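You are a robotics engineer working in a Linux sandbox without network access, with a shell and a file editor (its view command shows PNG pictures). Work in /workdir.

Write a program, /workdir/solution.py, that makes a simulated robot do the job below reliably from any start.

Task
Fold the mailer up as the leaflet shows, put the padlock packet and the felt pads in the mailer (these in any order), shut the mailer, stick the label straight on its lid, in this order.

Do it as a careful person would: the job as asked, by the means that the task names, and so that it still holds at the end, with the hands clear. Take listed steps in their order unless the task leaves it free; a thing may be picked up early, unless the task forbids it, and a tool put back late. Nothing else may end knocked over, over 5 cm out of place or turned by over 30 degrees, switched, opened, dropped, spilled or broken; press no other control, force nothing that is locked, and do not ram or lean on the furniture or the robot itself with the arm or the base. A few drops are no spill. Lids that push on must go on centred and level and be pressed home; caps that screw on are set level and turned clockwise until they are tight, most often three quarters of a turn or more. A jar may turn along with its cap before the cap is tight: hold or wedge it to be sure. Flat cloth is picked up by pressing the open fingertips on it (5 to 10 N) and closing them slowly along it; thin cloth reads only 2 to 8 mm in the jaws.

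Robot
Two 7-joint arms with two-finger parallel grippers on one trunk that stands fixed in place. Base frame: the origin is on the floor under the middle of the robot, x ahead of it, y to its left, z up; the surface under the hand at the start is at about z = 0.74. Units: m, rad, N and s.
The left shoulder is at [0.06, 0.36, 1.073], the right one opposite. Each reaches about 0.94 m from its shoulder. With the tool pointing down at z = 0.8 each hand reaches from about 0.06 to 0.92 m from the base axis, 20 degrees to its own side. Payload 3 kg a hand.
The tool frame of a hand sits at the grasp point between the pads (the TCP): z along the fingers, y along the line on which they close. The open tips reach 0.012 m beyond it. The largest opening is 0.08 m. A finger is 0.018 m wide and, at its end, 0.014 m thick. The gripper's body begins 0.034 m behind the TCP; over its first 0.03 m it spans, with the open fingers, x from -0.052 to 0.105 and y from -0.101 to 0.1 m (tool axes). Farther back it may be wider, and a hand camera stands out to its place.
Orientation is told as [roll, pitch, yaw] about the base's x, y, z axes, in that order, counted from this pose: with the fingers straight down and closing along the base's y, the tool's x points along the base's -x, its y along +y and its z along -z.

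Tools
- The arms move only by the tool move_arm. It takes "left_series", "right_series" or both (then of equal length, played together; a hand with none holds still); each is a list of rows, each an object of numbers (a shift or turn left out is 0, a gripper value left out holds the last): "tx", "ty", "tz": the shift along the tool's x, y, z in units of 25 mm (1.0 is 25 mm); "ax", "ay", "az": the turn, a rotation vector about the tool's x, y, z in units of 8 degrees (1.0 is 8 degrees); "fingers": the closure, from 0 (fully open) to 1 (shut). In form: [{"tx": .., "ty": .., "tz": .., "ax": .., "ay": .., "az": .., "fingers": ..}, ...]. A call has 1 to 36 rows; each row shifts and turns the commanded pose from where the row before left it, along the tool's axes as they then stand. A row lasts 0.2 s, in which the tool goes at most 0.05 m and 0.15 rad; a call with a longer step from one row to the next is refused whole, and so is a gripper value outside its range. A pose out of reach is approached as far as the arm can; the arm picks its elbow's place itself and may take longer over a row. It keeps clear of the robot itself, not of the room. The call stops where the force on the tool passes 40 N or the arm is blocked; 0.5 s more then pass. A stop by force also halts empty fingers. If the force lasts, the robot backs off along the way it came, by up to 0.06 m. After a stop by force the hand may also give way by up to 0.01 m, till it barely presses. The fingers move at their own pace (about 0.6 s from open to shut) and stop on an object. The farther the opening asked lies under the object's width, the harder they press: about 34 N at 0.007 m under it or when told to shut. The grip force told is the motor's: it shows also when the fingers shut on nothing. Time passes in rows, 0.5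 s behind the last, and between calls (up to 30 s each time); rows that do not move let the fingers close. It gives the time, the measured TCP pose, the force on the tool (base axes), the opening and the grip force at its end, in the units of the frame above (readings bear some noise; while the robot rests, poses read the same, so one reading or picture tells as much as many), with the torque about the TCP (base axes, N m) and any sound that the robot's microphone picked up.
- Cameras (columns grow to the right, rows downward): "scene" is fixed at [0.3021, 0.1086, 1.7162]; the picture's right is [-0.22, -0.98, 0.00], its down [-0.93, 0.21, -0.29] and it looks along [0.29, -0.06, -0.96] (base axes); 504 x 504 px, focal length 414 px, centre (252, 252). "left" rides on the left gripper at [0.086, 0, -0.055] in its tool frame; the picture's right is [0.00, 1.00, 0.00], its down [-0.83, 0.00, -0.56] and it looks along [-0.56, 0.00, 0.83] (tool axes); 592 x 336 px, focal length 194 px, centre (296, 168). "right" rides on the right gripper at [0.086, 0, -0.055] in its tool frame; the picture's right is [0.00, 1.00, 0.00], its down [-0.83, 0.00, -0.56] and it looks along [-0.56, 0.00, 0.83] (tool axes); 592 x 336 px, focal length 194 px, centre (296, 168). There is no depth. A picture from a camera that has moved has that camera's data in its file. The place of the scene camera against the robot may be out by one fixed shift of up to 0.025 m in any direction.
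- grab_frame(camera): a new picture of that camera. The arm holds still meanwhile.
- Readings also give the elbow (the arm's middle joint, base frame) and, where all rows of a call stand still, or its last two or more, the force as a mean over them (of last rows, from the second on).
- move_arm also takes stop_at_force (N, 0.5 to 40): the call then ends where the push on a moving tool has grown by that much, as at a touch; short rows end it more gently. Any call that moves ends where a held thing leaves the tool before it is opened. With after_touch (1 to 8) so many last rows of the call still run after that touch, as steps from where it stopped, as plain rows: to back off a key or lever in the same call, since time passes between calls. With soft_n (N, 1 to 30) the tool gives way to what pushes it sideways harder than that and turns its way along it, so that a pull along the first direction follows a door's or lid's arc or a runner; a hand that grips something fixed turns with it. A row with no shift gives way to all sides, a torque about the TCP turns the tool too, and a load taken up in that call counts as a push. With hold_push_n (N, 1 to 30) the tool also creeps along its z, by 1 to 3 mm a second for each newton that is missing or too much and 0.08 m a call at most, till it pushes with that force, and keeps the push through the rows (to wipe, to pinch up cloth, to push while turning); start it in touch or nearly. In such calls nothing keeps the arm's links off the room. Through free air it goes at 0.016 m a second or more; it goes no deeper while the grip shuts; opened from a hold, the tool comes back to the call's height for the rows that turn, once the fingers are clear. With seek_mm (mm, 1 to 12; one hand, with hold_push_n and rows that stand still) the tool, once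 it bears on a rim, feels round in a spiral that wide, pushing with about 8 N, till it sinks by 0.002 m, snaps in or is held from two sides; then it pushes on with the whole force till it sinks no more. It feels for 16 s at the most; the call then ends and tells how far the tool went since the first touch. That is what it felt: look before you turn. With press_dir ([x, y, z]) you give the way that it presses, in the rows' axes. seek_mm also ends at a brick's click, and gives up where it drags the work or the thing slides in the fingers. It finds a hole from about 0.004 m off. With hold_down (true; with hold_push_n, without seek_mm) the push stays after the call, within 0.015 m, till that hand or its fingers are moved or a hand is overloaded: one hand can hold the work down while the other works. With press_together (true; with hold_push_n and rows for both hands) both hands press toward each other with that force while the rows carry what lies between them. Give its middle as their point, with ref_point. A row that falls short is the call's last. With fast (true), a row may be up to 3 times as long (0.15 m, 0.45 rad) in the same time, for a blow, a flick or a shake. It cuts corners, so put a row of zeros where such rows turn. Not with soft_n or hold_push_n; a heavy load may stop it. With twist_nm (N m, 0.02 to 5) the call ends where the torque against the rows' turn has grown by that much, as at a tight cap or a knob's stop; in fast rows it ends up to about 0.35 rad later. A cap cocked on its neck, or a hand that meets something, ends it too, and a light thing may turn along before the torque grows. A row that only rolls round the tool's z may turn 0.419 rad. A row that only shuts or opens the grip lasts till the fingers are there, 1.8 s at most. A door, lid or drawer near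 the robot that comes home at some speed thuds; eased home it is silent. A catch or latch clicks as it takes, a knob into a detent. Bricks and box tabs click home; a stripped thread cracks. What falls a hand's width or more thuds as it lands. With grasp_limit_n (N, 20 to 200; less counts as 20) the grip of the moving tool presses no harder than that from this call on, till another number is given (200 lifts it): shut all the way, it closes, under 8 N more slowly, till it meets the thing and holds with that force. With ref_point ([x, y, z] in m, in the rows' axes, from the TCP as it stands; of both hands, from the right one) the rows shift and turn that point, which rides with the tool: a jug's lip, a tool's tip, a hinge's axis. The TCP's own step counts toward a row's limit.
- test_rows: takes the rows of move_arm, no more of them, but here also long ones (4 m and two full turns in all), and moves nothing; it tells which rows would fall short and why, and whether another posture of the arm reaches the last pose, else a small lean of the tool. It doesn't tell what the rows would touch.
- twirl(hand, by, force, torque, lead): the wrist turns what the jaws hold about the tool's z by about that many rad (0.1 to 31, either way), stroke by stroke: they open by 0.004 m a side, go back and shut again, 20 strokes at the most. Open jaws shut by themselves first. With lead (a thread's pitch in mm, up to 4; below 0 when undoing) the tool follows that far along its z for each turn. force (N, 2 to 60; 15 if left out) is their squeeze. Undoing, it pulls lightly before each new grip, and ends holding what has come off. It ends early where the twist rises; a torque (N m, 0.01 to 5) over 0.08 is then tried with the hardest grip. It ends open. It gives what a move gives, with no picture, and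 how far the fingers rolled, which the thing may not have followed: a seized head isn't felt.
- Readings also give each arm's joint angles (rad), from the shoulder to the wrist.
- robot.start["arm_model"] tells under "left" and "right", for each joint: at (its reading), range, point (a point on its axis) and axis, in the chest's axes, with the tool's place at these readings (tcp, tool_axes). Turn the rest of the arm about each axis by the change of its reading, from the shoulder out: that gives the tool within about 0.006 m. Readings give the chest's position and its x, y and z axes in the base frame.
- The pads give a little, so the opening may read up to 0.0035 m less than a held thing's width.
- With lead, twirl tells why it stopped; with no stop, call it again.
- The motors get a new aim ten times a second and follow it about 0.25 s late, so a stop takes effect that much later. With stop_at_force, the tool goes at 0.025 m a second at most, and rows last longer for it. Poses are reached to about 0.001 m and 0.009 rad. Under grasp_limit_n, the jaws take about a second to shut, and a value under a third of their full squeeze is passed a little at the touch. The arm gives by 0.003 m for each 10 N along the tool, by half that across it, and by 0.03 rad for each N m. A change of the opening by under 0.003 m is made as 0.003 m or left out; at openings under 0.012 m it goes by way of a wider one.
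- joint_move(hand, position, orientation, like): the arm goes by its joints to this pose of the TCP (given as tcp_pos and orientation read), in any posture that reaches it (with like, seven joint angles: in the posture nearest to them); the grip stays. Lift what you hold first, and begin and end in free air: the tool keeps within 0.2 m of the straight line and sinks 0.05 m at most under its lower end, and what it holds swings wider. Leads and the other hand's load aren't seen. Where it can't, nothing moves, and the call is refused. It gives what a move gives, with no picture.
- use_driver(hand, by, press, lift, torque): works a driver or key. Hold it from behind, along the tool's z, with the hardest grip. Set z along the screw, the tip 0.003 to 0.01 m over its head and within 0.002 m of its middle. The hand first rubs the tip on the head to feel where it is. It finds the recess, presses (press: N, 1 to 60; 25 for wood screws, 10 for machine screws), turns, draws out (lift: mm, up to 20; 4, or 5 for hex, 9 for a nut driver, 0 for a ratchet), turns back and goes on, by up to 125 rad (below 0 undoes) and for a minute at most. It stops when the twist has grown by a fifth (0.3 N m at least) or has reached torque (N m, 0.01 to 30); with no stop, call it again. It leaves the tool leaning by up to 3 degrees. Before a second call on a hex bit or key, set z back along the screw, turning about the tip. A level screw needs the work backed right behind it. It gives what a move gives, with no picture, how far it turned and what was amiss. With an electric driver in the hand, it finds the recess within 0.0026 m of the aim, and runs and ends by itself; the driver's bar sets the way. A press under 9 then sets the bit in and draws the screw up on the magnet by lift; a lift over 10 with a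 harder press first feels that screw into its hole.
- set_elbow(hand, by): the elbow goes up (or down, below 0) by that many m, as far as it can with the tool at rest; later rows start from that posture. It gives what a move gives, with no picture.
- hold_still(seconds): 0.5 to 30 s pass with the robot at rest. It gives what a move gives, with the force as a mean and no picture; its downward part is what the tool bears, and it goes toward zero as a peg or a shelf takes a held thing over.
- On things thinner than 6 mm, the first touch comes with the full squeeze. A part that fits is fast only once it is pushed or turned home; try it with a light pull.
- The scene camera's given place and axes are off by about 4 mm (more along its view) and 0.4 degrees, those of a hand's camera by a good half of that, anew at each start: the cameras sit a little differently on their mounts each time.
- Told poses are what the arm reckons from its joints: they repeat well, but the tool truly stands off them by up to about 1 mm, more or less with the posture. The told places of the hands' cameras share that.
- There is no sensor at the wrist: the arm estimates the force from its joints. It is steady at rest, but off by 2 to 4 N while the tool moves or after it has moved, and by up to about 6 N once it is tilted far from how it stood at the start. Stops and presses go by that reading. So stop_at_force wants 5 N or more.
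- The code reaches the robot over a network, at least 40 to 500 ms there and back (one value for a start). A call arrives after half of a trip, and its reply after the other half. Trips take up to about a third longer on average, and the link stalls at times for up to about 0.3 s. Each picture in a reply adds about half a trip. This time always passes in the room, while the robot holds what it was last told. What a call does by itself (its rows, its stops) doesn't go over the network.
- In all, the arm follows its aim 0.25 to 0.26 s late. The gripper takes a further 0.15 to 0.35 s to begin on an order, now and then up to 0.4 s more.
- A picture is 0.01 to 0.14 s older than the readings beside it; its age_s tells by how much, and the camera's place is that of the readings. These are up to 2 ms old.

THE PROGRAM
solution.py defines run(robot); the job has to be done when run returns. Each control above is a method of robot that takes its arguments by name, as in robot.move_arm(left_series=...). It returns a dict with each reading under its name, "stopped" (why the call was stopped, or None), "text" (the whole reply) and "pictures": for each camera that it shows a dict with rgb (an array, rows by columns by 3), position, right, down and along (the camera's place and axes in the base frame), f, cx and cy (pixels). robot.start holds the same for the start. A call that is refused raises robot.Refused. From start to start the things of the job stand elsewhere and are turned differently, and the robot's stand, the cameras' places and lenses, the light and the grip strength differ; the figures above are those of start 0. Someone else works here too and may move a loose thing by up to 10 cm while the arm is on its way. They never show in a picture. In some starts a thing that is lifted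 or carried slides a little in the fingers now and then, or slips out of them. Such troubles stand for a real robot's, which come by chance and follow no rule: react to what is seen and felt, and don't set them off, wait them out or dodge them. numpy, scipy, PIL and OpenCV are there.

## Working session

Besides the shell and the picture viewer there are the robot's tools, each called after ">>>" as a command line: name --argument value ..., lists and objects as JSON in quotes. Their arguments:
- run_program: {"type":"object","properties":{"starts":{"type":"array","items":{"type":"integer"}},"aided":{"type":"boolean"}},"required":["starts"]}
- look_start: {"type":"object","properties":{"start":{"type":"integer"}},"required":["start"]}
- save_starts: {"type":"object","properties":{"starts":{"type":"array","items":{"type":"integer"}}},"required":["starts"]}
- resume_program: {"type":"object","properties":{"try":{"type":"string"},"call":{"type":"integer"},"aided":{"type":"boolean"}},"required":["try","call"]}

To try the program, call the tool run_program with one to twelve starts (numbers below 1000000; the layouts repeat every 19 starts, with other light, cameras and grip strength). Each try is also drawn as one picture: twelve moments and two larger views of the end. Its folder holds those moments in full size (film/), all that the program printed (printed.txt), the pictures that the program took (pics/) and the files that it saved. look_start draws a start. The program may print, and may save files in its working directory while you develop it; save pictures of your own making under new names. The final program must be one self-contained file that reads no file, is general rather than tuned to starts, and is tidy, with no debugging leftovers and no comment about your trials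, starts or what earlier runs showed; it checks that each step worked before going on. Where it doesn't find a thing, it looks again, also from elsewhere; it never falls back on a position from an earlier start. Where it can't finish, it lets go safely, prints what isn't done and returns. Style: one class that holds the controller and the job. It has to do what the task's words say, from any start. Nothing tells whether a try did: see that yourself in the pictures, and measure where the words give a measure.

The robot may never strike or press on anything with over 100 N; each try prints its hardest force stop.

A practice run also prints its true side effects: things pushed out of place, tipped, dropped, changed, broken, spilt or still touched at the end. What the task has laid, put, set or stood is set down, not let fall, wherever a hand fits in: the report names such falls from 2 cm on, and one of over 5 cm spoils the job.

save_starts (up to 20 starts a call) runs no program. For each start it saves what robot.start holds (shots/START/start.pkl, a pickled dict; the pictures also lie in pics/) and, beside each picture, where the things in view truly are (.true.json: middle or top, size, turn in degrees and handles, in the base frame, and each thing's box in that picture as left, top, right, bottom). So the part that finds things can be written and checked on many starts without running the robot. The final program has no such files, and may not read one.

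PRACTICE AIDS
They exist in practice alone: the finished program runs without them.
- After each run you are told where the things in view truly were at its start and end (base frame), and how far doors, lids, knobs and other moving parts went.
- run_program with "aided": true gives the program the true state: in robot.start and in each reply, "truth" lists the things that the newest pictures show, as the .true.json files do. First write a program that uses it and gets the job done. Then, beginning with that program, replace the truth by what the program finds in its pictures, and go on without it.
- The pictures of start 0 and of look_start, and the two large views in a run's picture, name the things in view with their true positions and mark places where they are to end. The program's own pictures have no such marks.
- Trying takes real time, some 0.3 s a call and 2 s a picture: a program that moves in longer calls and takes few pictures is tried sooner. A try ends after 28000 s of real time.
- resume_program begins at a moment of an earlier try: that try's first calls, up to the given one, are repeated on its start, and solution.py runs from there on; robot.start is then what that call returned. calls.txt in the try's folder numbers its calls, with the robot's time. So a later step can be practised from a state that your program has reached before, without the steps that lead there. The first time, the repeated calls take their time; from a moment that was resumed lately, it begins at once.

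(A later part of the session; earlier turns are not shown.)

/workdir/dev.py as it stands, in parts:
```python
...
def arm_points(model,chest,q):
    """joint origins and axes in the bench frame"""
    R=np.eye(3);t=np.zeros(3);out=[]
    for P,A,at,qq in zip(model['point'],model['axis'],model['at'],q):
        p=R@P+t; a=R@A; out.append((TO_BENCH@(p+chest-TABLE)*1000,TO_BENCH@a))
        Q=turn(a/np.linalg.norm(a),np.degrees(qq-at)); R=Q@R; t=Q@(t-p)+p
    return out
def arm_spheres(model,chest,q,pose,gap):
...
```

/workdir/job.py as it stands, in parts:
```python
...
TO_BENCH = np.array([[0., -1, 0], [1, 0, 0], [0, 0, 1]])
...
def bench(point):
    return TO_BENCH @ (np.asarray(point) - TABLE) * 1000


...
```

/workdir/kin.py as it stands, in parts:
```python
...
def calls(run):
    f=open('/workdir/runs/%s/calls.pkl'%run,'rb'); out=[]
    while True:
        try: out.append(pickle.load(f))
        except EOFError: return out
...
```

```bash
cd /workdir; sed -n 420,632p job.py
```

```text
        self.work(RIGHT, [pose_at((20, -60, 120), -90, 10), pose_at((150, -30, 200), -90)])
        self.swing(RIGHT, (220, 20, 220, 90, 0, 0))
        self.look(LEFT, RIGHT, free=('lid',))
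        self.hold_outer_wall()
        self.look(LEFT)
        self.work(LEFT, [pose_at((130, -90, 190), 60, -5)])
        self.fold_front_wall()
        self.folds.update({'front wall': 92., 'left front ear': -30., 'right front ear': -30.})

    def fold_sides(self):
        rows = np.arange(max(410, self.edge + 90), max(460, self.edge + 130), 10)
        hand = [(305, -140, 150), (200, 150, 230)]
        self.work(LEFT, [pose_at((60, -110, 170), 70), pose_at((80, -70, 170), 0)])
        self.pinch_front_wall(LEFT)
        self.lift(RIGHT, 200)
        self.drag(LEFT, self.free_place((50, 460), rows, {LEFT: [(232, -60, 60)], RIGHT: [(232, -90, 60), (145, 60, 130)]}))
        for side in (LEFT, RIGHT):
            self.swing(-side, (170, -40, 200, 0, 10, 0), ELBOW_OUT)
            self.pinch_front_wall(-side)
            self.release(side)
            self.work(side, [pose_at((220, -20, 200), 0, 0)])
            if side == RIGHT:
                self.drag(LEFT, self.free_place((-50, 460), rows, {LEFT: [(105, -60, 60)], RIGHT: hand}))
            self.swing(side, (250, 0, 200, -30, 0, 0), ELBOW_OUT)
            self.look(side)
            self.fold_ears(side)
            self.raise_side_wall(side)
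            self.roll_inner_wall(side)
            self.folds.update({f'{HAND[side]} {part}': 90. for part in ('front ear', 'back ear', 'outer wall', 'wall top', 'inner wall')})
            self.move({-side: [(self.aim[-side], SHUT)]}, wait=0.6)
            self.work(side, [pose_at((150, -20, 200), -90)])

    @staticmethod
    def on_wall(end, angle, radius, pitch):
        """Shut fingertips against the outside of the front (-1) or back (1) wall."""
        return pose_at((45, end * (59 + radius * cos(angle) + 1.5 * sin(angle)), 1.5 + radius * sin(angle) - 1.5 * cos(angle)),
                       90, end * pitch, spot=(-9 * end, 0, TIP))

    def bend_front_crease(self):
        def arc(angle):
            return self.on_wall(-1, angle, np.interp(angle, [-9, 10, 40], [58, 55, 50]), np.interp(angle, [-9, 30], [20, 30]))
        start = arc(-9)
        self.work(LEFT, [(shifted(start, v=-18, w=70), SHUT), shifted(start, v=-18), start]
                  + [arc(a) for a in range(-5, 81, 5)], wait=2.)
        self.work(LEFT, [arc(a) for a in range(70, 29, -10)] + [shifted(arc(30), v=-10)])

    def bend_back_crease(self):
        """With the back wall held down, raise the base by the front wall."""
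        def arc(angle):
            radius = np.interp(angle, [8, 25], [160, 146])
            return pose_at((40, 59 - radius * cos(angle), 1.5 + radius * sin(angle)), 90,
                           -np.interp(angle, [8, 40], [30, 42]), spot=(9, 0, TIP))
        self.work(LEFT, [arc(a) for a in range(8, 45, 4)])
        self.work(LEFT, [arc(a) for a in range(50, 81, 6)], wait=3.)
        self.work(LEFT, [arc(a) for a in range(74, 43, -10)] + [shifted(arc(44), v=-35)])

    def tip_onto_base(self):
        def arc(angle):
            return pose_at((30, 59 - 90 * cos(angle), 3 + 90 * sin(angle)), 90, 0, spot=(-9, 0, TIP))
        self.lift(RIGHT, 40)
        self.work(RIGHT, [pose_at((60, 130, 150), 90, 20), pose_at((260, 150, 240), 45, -10)])
        self.work(LEFT, [pose_at((30, -95, 185), 90, -10), (pose_at((30, 25, 180), 90, 0), OPEN), arc(62)])
        self.work(LEFT, [arc(a) for a in range(55, 9, -5)], step=6.)

    def fold_back_wall(self):
        """Lift the lid by the tuck flap's side, then press the back wall over from behind."""
        def hook(angle):
            out = 1.5 + 13 * sin(angle)
            return pose_at((72, 59 + 205 * cos(angle) + out * sin(angle), 1.5 + 205 * sin(angle) - out * cos(angle)),
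                           0, 28, spot=(-9, 0, TIP))

        def arc(angle):
            return self.on_wall(1, angle, np.interp(angle, [100, 140], [50, 56]), np.interp(angle, [60, 100, 155], [40, 45, 30]))
        start = hook(15)
        self.work(LEFT, [(shifted(start, u=70, w=130), SHUT), shifted(start, u=45, w=10), start])
        self.work(LEFT, [hook(a) for a in range(20, 111, 10)], wait=2.)
        self.work(LEFT, [hook(90), hook(70), shifted(hook(55), u=50)])
        self.work(LEFT, [pose_at((190, 200, 170), 45, 30), pose_at((170, 160, 80), 90, 40), shifted(arc(55), v=55, w=5)])
        self.work(LEFT, [arc(a) for a in range(60, 141, 10)])
        self.work(LEFT, [arc(a) for a in range(145, 168, 3)], step=3., wait=6.)
        self.work(LEFT, [arc(a) for a in range(160, 79, -10)] + [shifted(arc(80), v=70), shifted(arc(80), u=150, v=70, w=50)])

    def hold_outer_wall(self):
        hold = pose_at((163, 15, 1.8), 90, 0, spot=(0, 0, TIP))
        self.work(RIGHT, [shifted(hold, u=50, w=110), shifted(hold, u=30, w=30), shifted(hold, w=6)])
        self.work(RIGHT, [shifted(hold, w=-4.5)], step=3.)

    def fold_front_wall(self):
        def arc(angle):
            return self.on_wall(-1, angle, np.interp(angle, [100, 140], [51, 57]), 30)
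        self.work(LEFT, [(shifted(arc(30), v=-25, w=80), SHUT), shifted(arc(30), v=-25)] + [arc(a) for a in range(30, 141, 10)])
        self.work(LEFT, [arc(a) for a in range(145, 165, 3)], step=3., wait=6.)
        self.work(LEFT, [arc(a) for a in range(160, 69, -10)] + [shifted(arc(70), v=-15, w=40)])

    # ---- sides

    def pinch_front_wall(self, side):
        self.work(side, [(shifted(HOLD, u=25, w=60), 50), shifted(HOLD, u=12, w=30), HOLD, (HOLD, SHUT)], wait=1.)
        self.work(side, [shifted(HOLD, w=-1.5)])

    @staticmethod
    def on_ear(end, angle):
        """The back of the inner open finger against the outside of the front (-1) or back (1) ear."""
        along, out = np.array([cos(angle), -end * sin(angle)]), np.array([sin(angle), end * cos(angle)])
        middle = (95, 59 * end) + 38 * along + (9 * abs(out[1]) + 8.5 * abs(out[0]) + 1.5) * out
        return pose_at((*middle, 36), -90, 15 * end, spot=(0, 48.5, TIP))

    def fold_ears(self, side):
        def fork(angle):
            point = (95 + 43 * cos(angle) + 2 * sin(angle), 59 - 43 * sin(angle) + 2 * cos(angle), 34)
            return pose_at(point, -np.interp(angle, [0, 90], [0, 65]), np.interp(angle, [10, 70], [24, 10]),
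                           spot=(0, -25, TIP))
        start = shifted(fork(-20), v=28)
        self.work(side, [(shifted(start, u=70, w=90), 50), shifted(start, u=35, w=15), start])
        self.work(side, [fork(a) for a in range(-20, 101, 15)], wait=2.)
        self.work(side, [fork(75), shifted(fork(55), u=10, v=-10, w=45)])
        start = self.on_ear(1, 35)
        self.work(side, [(shifted(start, u=25, v=-25, w=40), OPEN), shifted(start, u=25, v=-15), start])
        self.work(side, [self.on_ear(1, a) for a in range(60, 166, 15)], wait=4.)
        self.work(side, [self.on_ear(1, a) for a in range(140, 79, -20)])
        start = self.on_ear(-1, -50)
        self.work(side, [shifted(self.on_ear(1, 80), v=-20, w=45), shifted(start, w=45), start])
        self.work(side, [self.on_ear(-1, a) for a in range(-40, 156, 15)], wait=4.)
        self.work(side, [self.on_ear(-1, a) for a in range(140, 79, -20)] + [shifted(self.on_ear(-1, 80), u=10, w=50)])

    def raise_side_wall(self, side):
        def tilted(angle):
            return np.r_[(98, 0, 0) + turn((0, 1, 0), angle) @ (HOLD[:3] - (98, 0, 0)), HOLD[3:] + (0, angle, 0)]

        def arc(angle):
            return pose_at((98 + 118 * cos(angle) + 1.5 * sin(angle), -35, 1.5 + 118 * sin(angle) - 1.5 * cos(angle)),
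                           0, np.interp(angle, [20, 60, 90], [25, 30, 25]), spot=(-9, 0, TIP))

        def over(angle):
            return pose_at((93 - 45 * sin(angle) + 1.5 * cos(angle), -35, 66 + 45 * cos(angle) + 1.5 * sin(angle)),
                           0, np.interp(angle, [0, 60], [25, 10]), spot=(-9, 0, TIP))
        holder = -side
        self.move({holder: self.on_box(holder, [tilted(a) for a in (3, 6, 9)]),
                   side: self.on_box(side, [pose_at((230, -35, 130), -45, 10), (pose_at((270, -35, 110), 0, 25), SHUT)])})
        self.work(side, [shifted(arc(18), u=40), arc(18), arc(27)])
        self.move({holder: self.on_box(holder, [tilted(a) for a in (6, 3, 0)] + [shifted(HOLD, w=-1.5)]),
                   side: self.on_box(side, [arc(a) for a in (32, 37, 42, 47)])})
        self.work(side, [arc(a) for a in range(55, 91, 7)] + [over(a) for a in range(10, 101, 10)], wait=3.)
        self.work(side, [over(a) for a in range(80, 19, -20)] + [shifted(over(20), u=50, w=20)])

    def roll_inner_wall(self, side):
        def fingers(inner, height, opening, roll=0.):
            return pose_at((inner, -8, height), -90, 0, roll, spot=(0, opening / 2, TIP)), opening
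        self.work(side, [fingers(175, 135, OPEN), fingers(150, 100, OPEN)])
        self.work(side, [fingers(110, 100, OPEN), fingers(80, 92, OPEN), fingers(58, 78, OPEN)], step=10.)
        self.work(side, [fingers(48, 64, OPEN), fingers(46, 55, 70), fingers(48, 45, 56), fingers(52, 35, 50),
                         fingers(60, 26, 42)], step=5.)
        self.move({-side: [(self.aim[-side], 14)]}, wait=0.4)
        for opening in (10.2, 9.4, 11., 8.6):
            self.work(side, [fingers(75, 26, 28, 6), fingers(90.5, 26, opening, 6)], step=5., wait=0.8)
            self.work(side, [fingers(90.5, 10.5, opening, 6)], step=2.5)
            clicked = 'click' in self.reply['text']
            self.work(side, [fingers(84, 12, 24, 6)], step=5., wait=0.4)
            if clicked:
                break
            self.work(side, [fingers(80, 26, 28, 6)], step=5.)
        self.work(side, [fingers(80, 30, 30), fingers(80, 90, 30)])
        return clicked

    # ---- lid

    @staticmethod
    def on_flap(lid, flap=0.):
        """A grip on the end of the tuck flap, for given folds."""
        tool, shift = panel_frames((0, 0, 0), {'back wall': 90, 'lid': lid, 'tuck flap': flap})['tuck flap']
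        lean = turn((1, 0, 0), lid + flap) @ turn((0, 1, 0), 15)
        return np.r_[tool @ (45, 275, 1.5) + shift, Rotation.from_matrix(lean).as_euler('ZYX', degrees=True)]

    def pinch_flap(self, side, lid):
        grip = self.on_flap(lid)
        self.work(side, [(shifted(grip, u=90, w=50), OPEN), shifted(grip, *(-45 * axes(grip)[:, 2])), grip, (grip, SHUT)], wait=1.)

    def fold_wing(self, side, lid):
        def arc(angle):
            along, out = np.array([cos(angle), sin(angle)]), np.array([sin(angle), -cos(angle)])
            u, depth = (87.2, 0) + 42 * along + (9 * abs(out[1]) + 8.5 * abs(out[0]) + 1.5) * out
            point = (u, 59 - 70 * sin(lid) - depth * cos(lid), 64.4 + 70 * cos(lid) - depth * sin(lid))
            return pose_at(point, -90, 0, -10, spot=(0, 48.5, TIP))
        start = arc(-12)
        self.work(side, [(shifted(start, u=45, v=-40, w=60), OPEN), shifted(start, u=35), start])
        self.work(side, [arc(a) for a in range(5, 156, 15)], wait=4.)
        self.work(side, [arc(a) for a in range(140, 79, -20)] + [shifted(arc(80), u=50, w=30)])

    def press_side_wall(self, side):
        touch = pose_at((100, 0, 65.5), 0, 42, spot=(0, 0, TIP))
        self.work(side, [(shifted(touch, u=70, w=70), 60), shifted(touch, u=15, w=20), shifted(touch, w=4)])
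        self.work(side, [shifted(touch, w=-3.5)], step=2.)

    def fold_tuck_flap(self, side, lid):
        self.work(side, [self.on_flap(lid + (-40 - lid) * a / 96, a) for a in range(8, 97, 8)], wait=3.)
        self.work(side, [self.on_flap(-40 + (96 - a) / 4, a) for a in range(86, 55, -10)])
        self.release(side)

    def shut_lid(self, side):
        def push(lid, flap, pitch):
            tool, shift = panel_frames((0, 0, 0), {'back wall': 90, 'lid': lid, 'tuck flap': flap})['tuck flap']
            return pose_at(tool @ (10, 268, 0) + shift, -90, pitch, spot=(-9, 0, TIP))
        start = push(-45, 55, -20)
        self.work(side, [(shifted(start, u=70, v=-60, w=80), SHUT), shifted(start, v=15, w=60), shifted(start, v=15)])
        self.work(side, [push(lid, np.interp(lid, [0, 50], [58, 78]), np.interp(lid, [-30, 10, 50], [-20, 0, 20]))
                         for lid in range(-40, 51, 5)])
        self.work(side, [push(53, 88, 26), push(55, 100, 32), push(56, 110, 35)], step=5.)
        self.work(side, [push(60, 110, 35), push(65, 109, 35), push(70, 106, 35), push(74, 103, 35)], step=5.)
        self.work(side, [shifted(push(74, 103, 35), v=-12, w=4), pose_at((10, -75, 150), -90, 10)])
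        top = pose_at((10, -40, 66), -90, 0, spot=(0, 0, TIP))
        self.work(side, [(shifted(top, w=70), 60), shifted(top, w=40)])
        self.work(side, [shifted(top, w=-5)], step=4., wait=2.)
        self.lift(side, 150)
```

```bash
cd /workdir; cat dev.py t3.py t7.py fake.py kin.py; cat logs show fl.py
```

```text
"""development harness: truth, logging, clearances, resume"""
import sys,pickle,os,json,itertools
sys.path.insert(0,'/workdir')
import numpy as np, cv2
from PIL import Image
import job
from job import *
SHORT={'front wall':'FW','back wall':'BW','lid':'LID','tuck flap':'TF','base':'base'}
for S,s_ in (('left','l'),('right','r')):
    for a,b in (('front ear','FE'),('back ear','BE'),('outer wall','OW'),('wall top','WT'),('inner wall','IW'),('lid wing','WG')): SHORT[S+' '+a]=s_+b
def boxpts(x,y,z,d=5):
    g=[np.linspace(a,b,max(2,int(abs(b-a)/d)+1)) for a,b in (x,y,z)]
    P=np.array(list(itertools.product(*g)))
    return P[np.any([(P[:,i]==g[i][0])|(P[:,i]==g[i][-1]) for i in range(3)],0)]
def cyl(r,z):
    return np.array([(r*cos(a),r*sin(a),zz) for a in range(0,360,10) for zz in np.arange(z[0],z[1]+1,8)])
FIX={'body':np.r_[boxpts((-21,21),(-100,100),(-50,-34)),boxpts((-29,29),(-100,100),(-100,-55))],'block':boxpts((-52,-28),(-18,18),(-83,-45)),
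     'stalk':boxpts((30,75),(-10,10),(-78,-62)),'cam':boxpts((75,112),(-21,21),(-80,-47)),'link7':cyl(46,(-230,-105))}
def hand_parts(pose,gap):
    F=np.array([(x,gap/2+t*np.interp(z,[-34,-23,5,12.4],[24,24,14,13.5]),z) for x in (-9,-3,3,9) for t in (0,.5,1) for z in np.linspace(-34,12.4,17)])
    R=axes(pose)
    return {k:P@R.T+pose[:3] for k,P in {**FIX,'f+':F,'f-':F*[1,-1,1]}.items()}
def poly_dist(P,poly):
    poly=np.array(poly,float); a=poly; b=np.roll(poly,-1,0); e=b-a
    t=np.clip(((P[:,None,:2]-a)*e).sum(2)/(e*e).sum(1),0,1)
    d=np.linalg.norm(P[:,None,:2]-a-t[...,None]*e,axis=2).min(1)
    cr=e[:,0]*(P[:,None,1]-a[:,1])-e[:,1]*(P[:,None,0]-a[:,0])
    d[(cr>=0).all(1)|(cr<=0).all(1)]=0
    return np.hypot(d,np.maximum(abs(P[:,2]-1.5)-1.5,0))
def clearance(pose,gap,frames,lim=4):
    out=[]
    for k,P in hand_parts(pose,gap).items():
        if P[:,2].min()<lim: out.append('%s/table %.0f'%(k,P[:,2].min()))
        for n,(R,t) in frames.items():
            d=poly_dist((P-t)@R,PANELS[n][3]).min()
            if d<lim: out.append('%s/%s %.0f'%(k,SHORT[n],d))
    return out
def hands_apart(a,ga,b,gb):
    from scipy.spatial import cKDTree
    A=hand_parts(a,ga);B=hand_parts(b,gb); T={k:cKDTree(P) for k,P in B.items()}
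    return min((T[kb].query(P)[0].min(),ka,kb) for ka,P in A.items() for kb in B)
def arm_points(model,chest,q):
    """joint origins and axes in the bench frame"""
    R=np.eye(3);t=np.zeros(3);out=[]
    for P,A,at,qq in zip(model['point'],model['axis'],model['at'],q):
        p=R@P+t; a=R@A; out.append((TO_BENCH@(p+chest-TABLE)*1000,TO_BENCH@a))
        Q=turn(a/np.linalg.norm(a),np.degrees(qq-at)); R=Q@R; t=Q@(t-p)+p
    return out
def arm_spheres(model,chest,q,pose,gap):
    J=arm_points(model,chest,q); S=[]
    def cap(n,a,b,r): S.extend((n,*(a+(b-a)*t),r) for t in np.linspace(0,1,8))
    el,a4=J[3]; wr,a6=J[5]; a5=J[4][1]*np.sign(J[4][1]@(wr-el)); z=axes(pose)[:,2]
    cap('elbow',el-60*a4,el+60*a4,60); cap('upper',J[1][0],J[2][0],60); cap('fore',wr-330*a5,wr-200*a5,58)
    cap('plate',wr-200*a5-50*a6,wr-85*a6,38); cap('l6',wr-80*a6,wr+20*a6,50); cap('l7',pose[:3]-125*z,pose[:3]-270*z,46)
    for k,P in hand_parts(pose,gap).items():
        if k!='link7': S.extend((k,*p,0) for p in P[::7])
    return [x[0] for x in S],np.array([x[1:] for x in S])
def arms_apart(A,B):
    D=np.linalg.norm(A[1][:,None,:3]-B[1][None,:,:3],axis=2)-A[1][:,None,3]-B[1][None,:,3]
    i,j=np.unravel_index(D.argmin(),D.shape); return D.min(),A[0][i],B[0][j]
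def relative(pose,place):
    c,s=cos(place[2]),sin(place[2]); d=pose[:2]-place[:2]
    return np.r_[c*d[0]+s*d[1],-s*d[0]+c*d[1],pose[2],pose[3]-place[2],pose[4:]]
def bench(p): return TO_BENCH@(np.array(p)-TABLE)*1000
class Tap:
    def __init__(s,robot,dev): s.qf=open('calls.pkl','wb'); pickle.dump(('start',{},{a:b for a,b in robot.start.items() if a not in ('pictures','truth')}),s.qf); s.r=robot; s.d=dev; s.start=robot.start; s.Refused=robot.Refused
    def __getattr__(s,k):
        def call(**kw):
            rep=getattr(s.r,k)(**kw); s.d.calls+=1; s.d.note(rep)
            pickle.dump((k,kw,{a:b for a,b in rep.items() if a not in ('pictures','truth')}),s.qf); s.qf.flush(); return rep
        return call
def where():
    f=sys._getframe(1)
    while f.f_code.co_name in ('report','play','move','work','both','where'): f=f.f_back
    return '%s:%d'%(f.f_code.co_name[:12],f.f_lineno)
def traced(cls,*names):
    for n in names:
        def wrap(s,*a,_f=getattr(Packer,n),_n=n,**k):
            r=_f(s,*a,**k); s.mark(_n+(' -> %s'%r if r is not None else '')+' '+s.status()); return r
        setattr(cls,n,wrap)
class Dev(Packer):
    KEEP=None
    def __init__(s,robot,resume=None,edge=None):
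        s.f=open('log.txt','w'); s.T={}; s.calls=0; s.npic=0; s.fresh=set(); s.quiet=False; s.model=robot.start.get('arm_model')
        super().__init__(Tap(robot,s)); s.edge=edge
        if resume:
            d=pickle.load(open('/workdir/runs/%s/state_%d.pkl'%resume,'rb')); s.__dict__.update(d); s.npic=0; s.told=d.get('told',dict(s.aim))
        s.note(robot.start)
    def mark(s,name):
        pickle.dump({k:v for k,v in s.__dict__.items() if k not in ('f','robot','reply','quiet')},open('state_%d.pkl'%s.calls,'wb'))
        s.log('== %s: call %d, t=%.0f'%(name,s.calls,s.reply['time']))
    def log(s,*a): print(*a,file=s.f,flush=True)
    def note(s,rep):
        t=rep.get('truth')
        if t is not None:
            t=t.get('things',[]) if isinstance(t,dict) else t
            s.fresh={x['name'] for x in t}
            for x in t: s.T[x['name']]=x
    def true_place(s,name='mailer'):
        m=s.T[name]; yaw=m['yaw']+90
        if name=='mailer':
            for n,sg in (('front wall',-1),('back wall',1)):
                if 'mailer '+n in s.fresh and 'mailer' not in s.fresh: pass
        return np.r_[bench(m['centre'])[:2],(yaw+180)%360-180]
    def true_folds(s): return {k[7:]:x['now'] for k,x in s.T.items() if 'now' in x and k[7:] in PANELS}
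    def true_frames(s):
        fr=panel_frames(s.true_place(),s.true_folds())
        return fr
    def status(s):
        if 'mailer' not in s.T: return ''
        o=' '.join('%s%s=%.0f'%('' if 'mailer '+k in s.fresh else '~',SHORT[k],a) for k,a in s.true_folds().items() if abs(a)>1.5)
        m=s.T['mailer']; ref=s.box if s.box is not None else np.zeros(3)
        r=relative(np.r_[bench(m['centre']),s.true_place()[2],0,0],ref)
        return o+' %sbox[%.0f %.0f %.0f|%.0f] t%s'%('' if 'mailer' in s.fresh else '~',*r[:4],m['tilt'])
    def play(s,goals,step,options):
        n=super().play(goals,step,options); s.report(list(goals[0]),n==len(goals) and 'out of reach' not in s.reply['text']); return n
    def report(s,paths,ok):
        if s.quiet and ok and max(np.linalg.norm(s.force(h)) for h in HAND)<32: return ok
        t='%5.1f %s'%(s.reply['time'],where())
        ref=s.box if s.box is not None else np.zeros(3)
        for h in paths:
            m=s.measured(h); e=m-s.told[h]
            t+=' %s[%.0f %.0f %.0f]'%(HAND[h][0].upper(),*relative(m,ref)[:3])
            if abs(e).max()>1.5: t+=' e[%.0f %.0f %.0f|%.0f]'%(*e[:3],abs(e[3:]).max())
            if np.linalg.norm(s.force(h))>4: t+=' F[%.0f %.0f %.0f]'%tuple(s.force(h))
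            if 0.5<s.gap(h)<78.5: t+=' g%.1f'%s.gap(h)+('/%.0fN'%s.reply[HAND[h]+'_grip_force'] if s.reply[HAND[h]+'_grip_force']>2 else '')
            if 'mailer' in s.T and s.T['mailer']['tilt']<3:
                c=clearance(m,s.gap(h),s.true_frames(),2.5)
                if c: t+=' {'+', '.join(c)+'}'
        d=arms_apart(*[arm_spheres(s.model[HAND[h]],np.array(s.reply['chest position']),s.reply[HAND[h]+'_joint angles'],s.measured(h),s.gap(h)) for h in HAND])
        if d[0]<50: t+=' ARMS %.0f %s/%s'%d
        for h in paths:
            q=np.array(s.reply[HAND[h]+'_joint angles']); r=np.array(s.model[HAND[h]]['range']); m=np.minimum(q-r[:,0],r[:,1]-q)
            if m.min()<0.15: t+=' LIM %s q%d=%.2f'%(HAND[h][0],m.argmin()+1,q[m.argmin()])
        if s.reply['stopped']: t+=' STOP '+str(s.reply['stopped'])[11:80]
        for l in s.reply['text'].split('\n'):
            k=l.split(':')[0]
            if not (k.startswith(('left_','right_','chest','time','stop')) or 'joints allow' in k): t+=' | '+l.replace('approached as far as the arm can','')[:130]
        st=s.status()
        if st!=getattr(s,'laststatus',None): t+='\n        '+st
        s.laststatus=st; s.log(t); return ok
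    def picture(s,side): return s.snap(HAND[side],'L%d'%sys._getframe(1).f_lineno,False)
    def look(s,*a,**k):
        m=super().look(*a,**k); s.log('   look@%d moved %.0f box'%(sys._getframe(1).f_lineno,m),s.box.round(0),'err',(s.box-s.true_place()).round(1),{SHORT[n]:round(s.folds[n]) for n in k.get('free',())},s.status()); s.laststatus=s.status(); return m
    def swing(s,side,*a,**k):
        super().swing(side,*a,**k)
        if not s.quiet or s.reply['stopped']: s.log('   swing',HAND[side],np.round(s.reply[HAND[side]+'_joint angles'],1),s.reply['stopped'] or '')
    def snap(s,cam='scene',tag='',say=True):
        s.npic+=1; p=s.robot.grab_frame(camera=cam)['pictures'][cam]; n='p%02d_%s_%s'%(s.npic,cam,tag)
        pickle.dump({**p,'truth':dict(s.T),'fresh':s.fresh,'edge':s.edge,'box':s.box,'folds':dict(s.folds),'hands':{h:(s.measured(h),s.gap(h)) for h in HAND}},open(n+'.pkl','wb')); Image.fromarray(np.array(p['rgb'],np.uint8)).save(n+'.png')
        st=s.status()
        if say: s.log('   (%s) %s'%(tag,st)); s.laststatus=st
        return p
    def tab(s,side=RIGHT):
        f=s.true_folds(); n=HAND[side]; a,b,c=[f[n+' '+k] for k in ('outer wall','wall top','inner wall')]
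        p=np.array([98.3,1.5])
        for L,t in ((62.9,a),(6.9,a+b),(63.9,a+b+c)): p=p+L*np.array([cos(t),sin(t)])
        s.log('      TAB OW %.1f WT %.1f IW %.1f -> u %.1f w %.1f  FE %.1f BE %.1f FW %.1f BW %.1f %s'%(a,b,c,*p,f[n+' front ear'],f[n+' back ear'],f['front wall'],f['back wall'],''.join('~' for k in ('outer wall','wall top','inner wall') if 'mailer '+n+' '+k not in s.fresh)))

traced(Dev,'survey','slide_to_edge','bend_front_crease','bend_back_crease','tip_onto_base','fold_back_wall','hold_outer_wall','fold_front_wall','pinch_front_wall','fold_ears','raise_side_wall','roll_inner_wall')
from fake import *
import sys,warnings; warnings.filterwarnings('ignore')
from t7 import layout,EDGE
def P(*a): return np.array(a,float)
class D(Dry):
    def look(s,*a,**k): return 0
    def watch(s,h):
        for k,Q in dev.hand_parts(s.robot.pose(h),s.robot.g[h]*1000).items():
            for n,O,H in (('feeder',s.around[RIGHT],78),('board',s.around[LEFT],37)):
                Q_=Q[Q[:,2]<H+1]
                if len(Q_):
                    d=np.linalg.norm(Q_[::3,None,:2]-O[None],axis=2).min()
                    if d<8: s.near[h[0]+':'+k+'/'+n]=min(s.near.get(h[0]+':'+k+'/'+n,99),d)
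    def move(s,paths,**kw):
        s.robot.watch=s.watch; s.near={}; s.robot.reset(); Packer.move(s,paths,**kw); w=s.robot.worst; o=''
        for h in paths:
            if w[HAND[h]][0]<0.06: o+=' %s:q%d'%(HAND[h][0],w[HAND[h]][1])
        if w['arms'][0]<(45 if {*w['arms'][1:]}&{'l6','plate','fore','elbow','upper'} else 4): o+=' arms %.0f %s/%s'%w['arms']
        if w['short']>1: o+=' SHORT %.0f'%w['short']
        if w['jump']>.6: o+=' jump'
        o+=''.join(' %s %.0f'%kv for kv in s.near.items())
        if o: s.out.append(dev.where()+o)
def one(s):
    c=D(Fake()); c.out=[]; c.box,F_,B=layout(s); c.around={LEFT:B,RIGHT:F_}; c.edge=EDGE[s]
    for h in HAND: c.swing(h,(200,470,440,-90,-15,0),place=(0,0,0))
    c.slide_to_edge(); c.fold_walls(); c.fold_sides()
    return c.out
if __name__=='__main__':
    from multiprocessing import Pool
    S=list(map(int,sys.argv[1:])) or range(19)
    with Pool(2) as p: R=p.map(one,S)
    by={}
    for s,out in zip(S,R):
        for o in out: k,v=o.split(' ',1); by.setdefault(k,[]).append('%d{%s}'%(s,v))
    for k,v in sorted(by.items(),key=lambda kv:int(kv[0].split(':')[1])): print(k,len(v),' '.join(v)[:200])
from lays import *
from job import *
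EDGE=[358,259,360,309,308,258,273,307,210,308,310,360,311,258,310,260,312,360,308]
def rect(c,yaw,a,b_):
    P=np.array([(x,y) for x in np.linspace(-a,a,15) for y in np.linspace(-b_,b_,15)])
    return c+P@np.array([[cos(yaw),sin(yaw)],[-sin(yaw),cos(yaw)]])
def layout(s):
    T=things(s); m=T['mailer']; pl=np.r_[b(m['centre'])[:2],m['yaw']+90]
    l=T['address label']; y=l['yaw']+90; F=rect(b(l['centre'])[:2]+40*np.array([-sin(y),cos(y)]),y,60,59)
    p,q=b(T['padlock packet']['centre'])[:2],b(T['felt pads']['centre'])[:2]; B=rect((p+q)/2,np.degrees(np.arctan2(*(p-q)[::-1])),105,60)
    return pl,F,B
def rel(P,pl): return (P-pl[:2])@np.array([[cos(pl[2]),-sin(pl[2])],[sin(pl[2]),cos(pl[2])]])
def gap(P,r): return np.min(np.max([r[0]-P[:,0],P[:,0]-r[1],r[2]-P[:,1],P[:,1]-r[3]],0))
if __name__=='__main__':
  for s in range(19):
    pl,F,B=layout(s); c=Packer.__new__(Packer); c.around={LEFT:B,RIGHT:F}; flat=[(232,-60,60),(150,-122,122),(142,122,235)]
    goal=c.free_place((40,EDGE[s]),[EDGE[s]+97],{LEFT:flat,RIGHT:flat})
    def sweep(P,r): return min(gap(rel(P,pl+(goal-pl)*k),r) for k in np.linspace(0,1,9))
    print(s,pl.round(),goal,'az-90 %.0f az180 %.0f'%(sweep(F,(67,267,46,104)),sweep(F,(138,219,-25,175))),'| finger/board %.0f wall/board %.0f wing/feeder %.0f wall/feeder %.0f'%(sweep(B,(-181,-153,66,84)),sweep(B,(-232,0,-58,58)),sweep(F,(0,141,150,215)),sweep(F,(0,232,-58,58))))
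"""kinematics-only stand-in for the robot"""
from kin import *
import dev
from job import *
class Refused(Exception): pass
class Fake:
    Refused=Refused
    def __init__(s,q=None):
        s.q={h:np.array(q[h] if q else ST[h+'_joint angles'],float) for h in ('left','right')}; s.g={'left':.08,'right':.08}; s.t=0; s.cmd={}
        for h in s.q: s.cmd[h]=fk(h,s.q[h])[:2]
        s.start={**s.rep(),'arm_model':MODEL}; s.reset()
    def reset(s): s.worst={'left':(9,0),'right':(9,0),'arms':(999,),'short':0,'jump':0}
    def rep(s,text=''):
        r={'time':s.t,'stopped':None,'text':text,'chest position':CHEST}
        for h,q in s.q.items():
            x,T,*_=fk(h,q); r[h+'_tcp_pos']=x; r[h+'_orientation']=Rot.from_matrix(T*[-1,1,-1]).as_euler('xyz'); r[h+'_ft_force']=np.zeros(3); r[h+'_finger_gap']=s.g[h]; r[h+'_joint angles']=q.copy()
        return r
    def pose(s,h):
        x,T,*_=fk(h,s.q[h]); return np.r_[TO_BENCH@(x-TABLE)*1000,Rot.from_matrix(TO_BENCH@T*[1,-1,-1]).as_euler('ZYX',degrees=True)]
    def check(s):
        for h,q in s.q.items():
            r=np.array(MODEL[h]['range']); m=np.minimum(q-r[:,0],r[:,1]-q); s.worst[h]=min(s.worst[h],(m.min(),m.argmin()+1))
        s.worst['arms']=min(s.worst['arms'],dev.arms_apart(*[dev.arm_spheres(MODEL[h],CHEST,s.q[h],s.pose(h),s.g[h]*1000) for h in s.q]))
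    def move_arm(s,**kw):
        n=max(len(kw.get(h+'_series',[])) for h in s.q)
        for i in range(n):
            busy=False
            for h in s.q:
                if h+'_series' not in kw: continue
                row=kw[h+'_series'][i]; x,T=s.cmd[h]
                if 'fingers' in row: s.g[h]=.08*(1-row['fingers'])
                if max(abs(v) for k,v in row.items() if k!='fingers')<1e-6: continue
                busy=True
                x=x+T@np.array([row[a] for a in ('tx','ty','tz')])*.025; T=T@Rot.from_rotvec(np.radians(8)*np.array([row[a] for a in ('ax','ay','az')])).as_matrix()
                s.cmd[h]=x,T; q,e=ik(h,s.q[h],x,T,it=12); s.worst['jump']=max(s.worst['jump'],abs(q-s.q[h]).max()); s.q[h]=q
                s.worst['short']=max(s.worst['short'],np.linalg.norm(e[:3])*1000+np.linalg.norm(e[3:])*100)
                if 'fingers' in row: s.g[h]=.08*(1-row['fingers'])
            s.t+=.2
            if not busy or (i%2 and i<n-1): continue
            for h in s.q:
                if h+'_series' in kw and getattr(s,'watch',None): s.watch(h)
            s.check()
        s.t+=.8
        return s.rep('click')
    def joint_move(s,hand,position,orientation,like):
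        x=np.array(position); T=Rot.from_euler('xyz',orientation).as_matrix()*[-1,1,-1]; like=np.array(like); q=like.copy()
        for i in range(15): q,e=ik(hand,q,x,T,pull=lambda q:.7*(like-q))
        s.q[hand]=q; s.cmd[hand]=x,T; s.t+=3; return s.rep()
    def hold_still(s,seconds): s.t+=seconds; return s.rep()
    def summary(s):
        w=s.worst; o='L %.2f q%d R %.2f q%d'%(*w['left'],*w['right'])+' arms %.0f %s/%s'%w['arms']+(' SHORT %.0f'%w['short'] if w['short']>1 else '')+(' jump %.1f'%w['jump'] if w['jump']>.5 else ''); s.reset(); return o
import sys
class Dry(Packer):
    verbose=True; folds=None; skip=(); lim=6; joints=False
    def move(s,paths,**kw):
        s.robot.watch=s.watch if s.folds is not None else None; s.near={}
        ok=super().move(paths,**kw)
        if s.verbose: print('  ',dev.where(),s.robot.summary(),*[HAND[h][0]+str(s.robot.q[HAND[h]].round(2)) for h in paths if s.joints],
            ' '.join('%s %.0f'%kv for kv in s.near.items()))
        return ok
    def watch(s,h):
        fr={k:v for k,v in panel_frames(s.box,s.folds).items() if dev.SHORT[k] not in s.skip}
        for c in dev.clearance(s.robot.pose(h),s.robot.g[h]*1000,fr,s.lim):
            k,d=c.split(); k=h[0]+':'+k; s.near[k]=min(s.near.get(k,99),float(d))
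LONG={v:k for k,v in dev.SHORT.items()}
def F(**kw): return {LONG[k]:v for k,v in kw.items()}
def state(run,n):
    """joint angles and aims after a mark"""
    d=pickle.load(open('/workdir/runs/%s/state_%d.pkl'%(run,n),'rb')); rep=[c for c in calls(run) if 'left_tcp_pos' in c[2]][-1][2]
    c=Dry(Fake({h:rep[h+'_joint angles'] for h in ('left','right')})); c.box=d['box']; return c
"""offline arm model"""
import os; os.environ["OMP_NUM_THREADS"]=os.environ["OPENBLAS_NUM_THREADS"]="1"
import pickle,numpy as np
from scipy.spatial.transform import Rotation as Rot
from job import TO_BENCH,TABLE,axes
ST=pickle.load(open('/workdir/shots/14/start.pkl','rb')); MODEL=ST['arm_model']; CHEST=np.array(ST['chest position'])
def rod(a,t):
    K=np.array([[0,-a[2],a[1]],[a[2],0,-a[0]],[-a[1],a[0],0]]); return np.eye(3)+np.sin(t)*K+(1-np.cos(t))*K@K
def fk(h,q):
    m=MODEL[h]; R=np.eye(3); t=np.zeros(3); P=[];A=[]
    for p,a,at,qq in zip(m['point'],m['axis'],m['at'],q):
        p=R@p+t; a=R@a; a=a/np.linalg.norm(a); P.append(p+CHEST);A.append(a)
        Q=rod(a,qq-at); R=Q@R; t=Q@(t-p)+p
    x=R@m['tcp']+t+CHEST; T=R@np.array(m['tool_axes']).T
    P=np.array(P);A=np.array(A)
    return x,T,np.r_[np.cross(A,x-P).T,A.T],P,A
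def target(pose): return TO_BENCH.T@pose[:3]/1000+TABLE,TO_BENCH.T@axes(pose)
def err(h,q,x,T):
    x0,T0,J,_,_=fk(h,q); return np.r_[x-x0,Rot.from_matrix(T@T0.T).as_rotvec()],J
def ik(h,q,x,T,W=None,pull=None,it=30):
    q=np.array(q,float); r=np.array(MODEL[h]['range'])
    for i in range(it):
        e,J=err(h,q,x,T)
        if np.abs(e).max()<2e-5 and i>0: break
        w=np.ones(7) if W is None else W.copy()
        for k in range(3):
            Jw=J*w; d=w*(Jw.T@np.linalg.solve(Jw@Jw.T+1e-5*np.eye(6),e))
            if pull is not None and i==0:
                n=np.linalg.svd(J)[2][-1]; d=d+n*(n@pull(q))
            hit=((q+d<r[:,0])|(q+d>r[:,1]))&(w>0)
            if not hit.any(): break
            w[hit]=0
        d*=min(1,0.3/np.abs(d).max()); q=np.clip(q+d,r[:,0],r[:,1])
    return q,err(h,q,x,T)[0]
def calls(run):
    f=open('/workdir/runs/%s/calls.pkl'%run,'rb'); out=[]
    while True:
        try: out.append(pickle.load(f))
        except EOFError: return out
def manifold(h,pose,q0):
    x,T=target(pose); r=np.array(MODEL[h]['range']); out=[]
    big=dict(MODEL[h]); keep=MODEL[h]['range']; MODEL[h]['range']=[[-9,9]]*7
    q,e=ik(h,q0,x,T,it=200); last=None
    for i in range(400):
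        n=np.linalg.svd(fk(h,q)[2])[2][-1]
        if last is not None and n@last<0: n=-n
        last=n; q,e=ik(h,q+0.06*n,x,T); w=(q-r.mean(1)+np.pi)%(2*np.pi)-np.pi+r.mean(1)
        out.append(w)
    MODEL[h]['range']=keep
    return np.array(out)
#!/bin/bash
# logs of the newest run call
N=$(ls /workdir/runs | tail -1 | cut -c1-3); for R in /workdir/runs/${1:-$N}_*; do echo "#### $R"; cut -c1-${2:-260} $R/log.txt; done
#!/bin/bash
# show [cols] [scale] : log and picture sheet of the newest run
R=$(ls -dt /workdir/runs/*/ | head -1); echo $R; cat $R/log.txt
fs=$(ls $R/p[0-9]*.png 2>/dev/null); [ -n "$fs" ] && python3 /workdir/sheet.py /workdir/v/a.png ${1:-3} ${2:-0.8} $fs
from kin import *
import sys
run=sys.argv[1]; a,b=int(sys.argv[2]),int(sys.argv[3])
for i,(k,kw,r) in enumerate(calls(run)):
    if a<=i<=b and 'left_tcp_pos' in r:
        print(i,k[:5],[x[0]+str(len(v)) for x,v in kw.items() if 'series' in x],'t%.1f'%r['time'],*['%s %s F%s'%(h[0],(TO_BENCH@(np.array(r[h+'_tcp_pos'])-TABLE)*1000).round(1),(TO_BENCH@r[h+'_ft_force']).round(0)) for h in ('left','right')],(r.get('stopped') or '')[:400])
```

```bash
cd /workdir; ./logs 035 330 | tail -60; python3 fl.py 035_start8 0 60 | tail -12
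```

```text
#### /workdir/runs/035_start12
== survey  box[-0 -1 1|-0] t0: call 4, t=4
edge 312.0
   look@385 moved 3 box [ 31. 457.  16.] err [-0.9 -1.7  0.6] {}  box[1 1 1|-1] t0
 17.5 slide_to_edg:389 L[-172 76 34] R[172 76 35] STOP row 7 (right hand): the force on the tool passed its limit at 40 N (t
 19.8 slide_to_edg:390 L[-173 76 20] R[171 76 21] STOP row 3 (right hand): the force on the tool passed its limit at 40 N (t
   look@385 moved 3 box [ 37. 410.  -0.] err [-0.8 -1.4 -0.3] {}  box[1 1 1|0] t0
== slide_to_edge  box[1 1 1|0] t0: call 18, t=30
   look@401 moved 5 box [ 39. 405.  -1.] err [ 0.7 -5.8 -0.6] {}  box[-1 6 1|1] t0
 43.7 fold_walls:402 L[-170 -38 208] | left hand out of reach, : row 5 (row 5: the arm would meet the other arm; short by 0.018 m and 0.122 rad)
 44.7 bend_front_c:462 L[-170 -38 208] | left hand out of reach, : row 1 (row 1: the arm would meet the other arm; short by 0.027 m and 0.122 rad)
 45.7 bend_front_c:462 L[-170 -38 208] | left hand out of reach, : row 1 (row 1: the arm would meet the other arm; short by 0.033 m and 0.122 rad)
 46.7 bend_front_c:462 L[-170 -38 208] | left hand out of reach, : row 1 (row 1: the arm would meet the other arm; short by 0.032 m and 0.122 rad)
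 47.7 bend_front_c:462 L[-170 -38 208] | left hand out of reach, : row 1 (row 1: the arm would meet the other arm; short by 0.032 m and 0.122 rad)
#### /workdir/runs/035_start8
== survey  box[0 -0 1|0] t0: call 4, t=3
edge 210.0
   look@385 moved 1 box [ 47. 366. -13.] err [ 0.8  0.4 -0.3] {}  box[-1 -1 1|0] t0
   look@385 moved 2 box [ 42. 309.   0.] err [1.5 0.6 0.1] {}  box[-2 -1 1|-0] t0
== slide_to_edge  box[-2 -1 1|-0] t0: call 16, t=25
   look@401 moved 2 box [ 40. 309.   0.] err [-0.4  0.9  0.1] {}  box[0 -1 1|-0] t0
 36.4 fold_walls:402 L[-147 -56 198] | left hand out of reach, : row 6 (row 6: the arm would meet the other arm; short by 0.006 m and 0.052 rad)
 37.3 bend_front_c:462 L[-147 -56 198] | left hand out of reach, : row 1 (row 1: the arm would meet the other arm; short by 0.031 m and 0.122 rad)
 38.1 bend_front_c:462 L[-147 -56 198] | left hand out of reach, : row 1 (row 1: the arm would meet the other arm; short by 0.034 m and 0.105 rad)
 39.0 bend_front_c:462 L[-147 -56 198] | left hand out of reach, : row 1 (row 1: the arm would meet the other arm; short by 0.034 m and 0.105 rad)
 39.8 bend_front_c:462 L[-147 -56 198] | left hand out of reach, : row 1 (row 1: the arm would meet the other arm; short by 0.033 m and 0.105 rad)
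#### /workdir/runs/035_start9
== survey  box[0 -1 1|-0] t0: call 4, t=3
edge 308.0
   look@385 moved 5 box [ 76. 477.  32.] err [5.  1.2 0.4] {}  box[-5 2 1|-0] t0
   look@385 moved 6 box [126. 405.   0.] err [ 5.8 -1.   0.2] {}  box[-6 1 2|-0] t0
== slide_to_edge  box[-6 1 2|-0] t0: call 16, t=30
   look@401 moved 2 box [126. 404.  -0.] err [ 5.6 -2.9 -0.5] {}  box[-6 3 1|0] t0
== bend_front_crease FW=37 box[-6 6 1|-1] t0: call 24, t=52
== bend_back_crease FW=37 BW=27 box[-7 13 29|-1] t27: call 30, t=66
== tip_onto_base FW=37 BW=26 box[-7 5 3|-1] t2: call 34, t=78
   look@412 moved 9 box [117. 405.  -1.] err [-2.  -3.6 -0. ] {'BW': 26} FW=37 BW=26 box[2 4 1|0] t0
   look@414 moved 7 box [124. 407.  -1.] err [ 4.6 -2.2 -0.1] {} FW=37 BW=26 box[-5 2 1|0] t0
 99.9 fold_back_wa:495 L[-86 26 210] {f-/TF 1} ARMS 46 body/l7 | left hand out of reach, : row 13 (row 13: the arm would meet the other arm; short by 0.007 m and 0.0 rad)
        TF=2 LID=9 FW=37 BW=98 box[-5 3 2|0] t0
101.0 fold_back_wa:495 L[-86 26 211] {f-/TF 1} ARMS 46 body/l7 | left hand out of reach, : row 1 (row 1: the arm would meet the other arm; short by 0.024 m and 0.0 rad)
102.0 fold_back_wa:495 L[-86 26 211] {f-/TF 1} ARMS 46 body/l7 | left hand out of reach, : row 1 (row 1: the arm would meet the other arm; short by 0.025 m and 0.0 rad)
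103.1 fold_back_wa:495 L[-86 26 211] {f-/TF 1} ARMS 46 body/l7 | left hand out of reach, : row 1 (row 1: the arm would meet the other arm; short by 0.025 m and 0.0 rad)
12 move_ ['l18', 'r18'] t21.7 l [-124.7  375.    15. ] F[-1.  0. -1.] r [204.1 376.   15.3] F[-1.  3. -2.] 
13 move_ ['l4', 'r4'] t23.4 l [-128.8  379.2  125.6] F[-1.  1. -2.] r [208.9 379.5 125.5] F[-0.  2. -3.] 
14 move_ ['l4', 'r4'] t24.9 l [-169.7  386.4  230.5] F[-1. -3. -3.] r [249.7 386.4 229.7] F[-1.  1. -2.] 
17 joint [] t29.6 l [-178.7  308.2  230.4] F[-2. -1. -2.] r [249.9 386.7 229.7] F[ 1.  0. -4.] 
18 move_ ['r7'] t31.7 l [-178.8  308.2  230.2] F[-1. -0. -1.] r [111.2 358.2 150.4] F[-1.  1. -3.] 
19 move_ ['r4'] t33.1 l [-178.6  308.   230.2] F[ 0. -2. -0.] r [ 71.6 331.8  22.3] F[ 1.  1. -4.] 
20 move_ ['r3'] t34.3 l [-178.6  308.   230.3] F[-1. -3.  0.] r [ 71.5 331.9  17.9] F[ 2. -1. 11.] 
22 move_ ['l7'] t36.4 l [-107.4  252.2  197.6] F[-0. -1. -1.] r [ 71.5 331.9  17.9] F[ 2. -1. 11.] 
23 move_ ['l36'] t37.3 l [-107.5  252.3  197.7] F[-0. -1. -1.] r [ 71.5 331.9  17.9] F[ 2. -1. 11.] 
24 move_ ['l36'] t38.1 l [-107.5  252.3  197.7] F[-0. -1. -1.] r [ 71.5 331.9  17.9] F[ 2. -1. 11.] 
25 move_ ['l35'] t39.0 l [-107.5  252.3  197.7] F[-0. -1. -1.] r [ 71.5 332.   17.9] F[ 2. -1. 11.] 
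26 move_ ['l34'] t39.8 l [-107.5  252.3  197.7] F[-0. -1. -1.] r [ 71.5 332.   17.9] F[ 2. -1. 11.] 
```

```bash
cd /workdir; export OMP_NUM_THREADS=1 OPENBLAS_NUM_THREADS=1; cat > t8.py <<'E'
from kin import *
import dev,sys
from job import *
def show(run,i):
    C=calls(run); st=C[0][2]; r=C[i][2]; S=[]
    for h in ('left','right'):
        T=TO_BENCH @ Rot.from_euler('xyz', r[h + '_orientation']).as_matrix() * [-1, 1, -1]
        pose=np.r_[dev.bench(r[h+'_tcp_pos']),Rot.from_matrix(T*[1,-1,-1]).as_euler('ZYX',degrees=True)]
        S.append(dev.arm_spheres(st['arm_model'][h],np.array(r['chest position']),r[h+'_joint angles'],pose,r[h+'_finger_gap']*1000))
        print(h,pose.round(),np.round(r[h+'_joint angles'],2))
        J=dev.arm_points(st['arm_model'][h],np.array(r['chest position']),r[h+'_joint angles']); print('   ',[p.round() for p,a in J])
    A,B=S; D=np.linalg.norm(A[1][:,None,:3]-B[1][None,:,:3],axis=2)-A[1][:,None,3]-B[1][None,:,3]
    res={}
    for i,a in enumerate(A[0]):
        for j,b in enumerate(B[0]):
            if D[i,j]<90 and D[i,j]<res.get((a,b),(999,))[0]: res[a,b]=(round(D[i,j]),A[1][i,:3].round(),B[1][j,:3].round())
    for k,v in sorted(res.items(),key=lambda kv:kv[1][0]): print(k,v)
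show('035_start8',22); show('035_start12',-1); show('035_start9',-1)
E
python3 t8.py
```

```text
left [-107.  252.  198.  130.   -4.    0.] [-1.17  0.98  1.99  2.86 -1.06  1.17 -0.74]
    [array([-360.,   60.,  333.]), array([-360.,   60.,  333.]), array([-602.,  163.,  508.]), array([-555.,  225.,  536.]), array([-185.,  253.,  409.]), array([-185.,  253.,  409.]), array([-103.,  247.,  297.])]
right [ 72. 332.  18.  90.  28.  -0.] [ 0.59  0.44  0.13  2.43  0.41  0.7  -2.8 ]
    [array([360.,  60., 333.]), array([360.,  60., 333.]), array([286., 171., 619.]), array([236., 226., 585.]), array([101., 356., 240.]), array([101., 356., 240.]), array([ 71., 379., 106.])]
('body', 'l6') (60, array([-15., 298., 240.]), array([ 82., 350., 243.]))
left [-132.  369.  208.  141.   -3.   -0.] [-1.22  0.96  1.85  2.65 -1.08  1.19 -0.82]
    [array([-360.,   60.,  333.]), array([-360.,   60.,  333.]), array([-603.,  150.,  513.]), array([-564.,  220.,  532.]), array([-211.,  350.,  418.]), array([-211.,  350.,  418.]), array([-128.,  366.,  308.])]
right [ 68. 432.  18.  90.  28.   0.] [ 1.09  0.65 -0.49  2.11  0.69  1.   -3.06]
    [array([360.,  60., 333.]), array([360.,  60., 333.]), array([190., 149., 584.]), array([157., 210., 540.]), array([ 75., 451., 242.]), array([ 75., 451., 242.]), array([ 67., 479., 106.])]
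('body', 'l6') (56, array([-45., 427., 271.]), array([ 55., 450., 242.]))
left [ 38. 434. 211. 179.  28.  -0.] [-0.34  0.19  1.13  2.42  0.55  0.36 -1.32]
    [array([-360.,   60.,  333.]), array([-360.,   60.,  333.]), array([-380.,  116.,  643.]), array([-321.,  173.,  637.]), array([-80., 351., 383.]), array([-80., 351., 383.]), array([ -9., 435., 298.])]
right [127. 371.  17. -91.  15.  -0.] [-1.34 -0.68  2.39  2.56  1.81  0.2  -0.58]
    [array([360.,  60., 333.]), array([360.,  60., 333.]), array([166.,  14., 578.]), array([107.,  58., 540.]), array([ 76., 247., 198.]), array([ 76., 247., 198.]), array([127., 345., 114.])]
('body', 'l7') (46, array([ 39., 339., 250.]), array([126., 311., 238.]))
('body', 'l6') (47, array([ 15., 335., 238.]), array([ 60., 258., 200.]))
('l6', 'fore') (75, array([-12., 331., 419.]), array([ 53., 164., 378.]))
('f-', 'l7') (77, array([ 50., 421., 206.]), array([126., 328., 178.]))
('block', 'l7') (82, array([ 62., 416., 275.]), array([125., 306., 258.]))
('plate', 'fore') (85, array([ -8., 329., 422.]), array([ 53., 164., 378.]))
('f-', 'body') (87, array([ 36., 421., 195.]), array([ 27., 375., 122.]))
('f+', 'l7') (89, array([ 49., 434., 209.]), array([126., 328., 178.]))
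```

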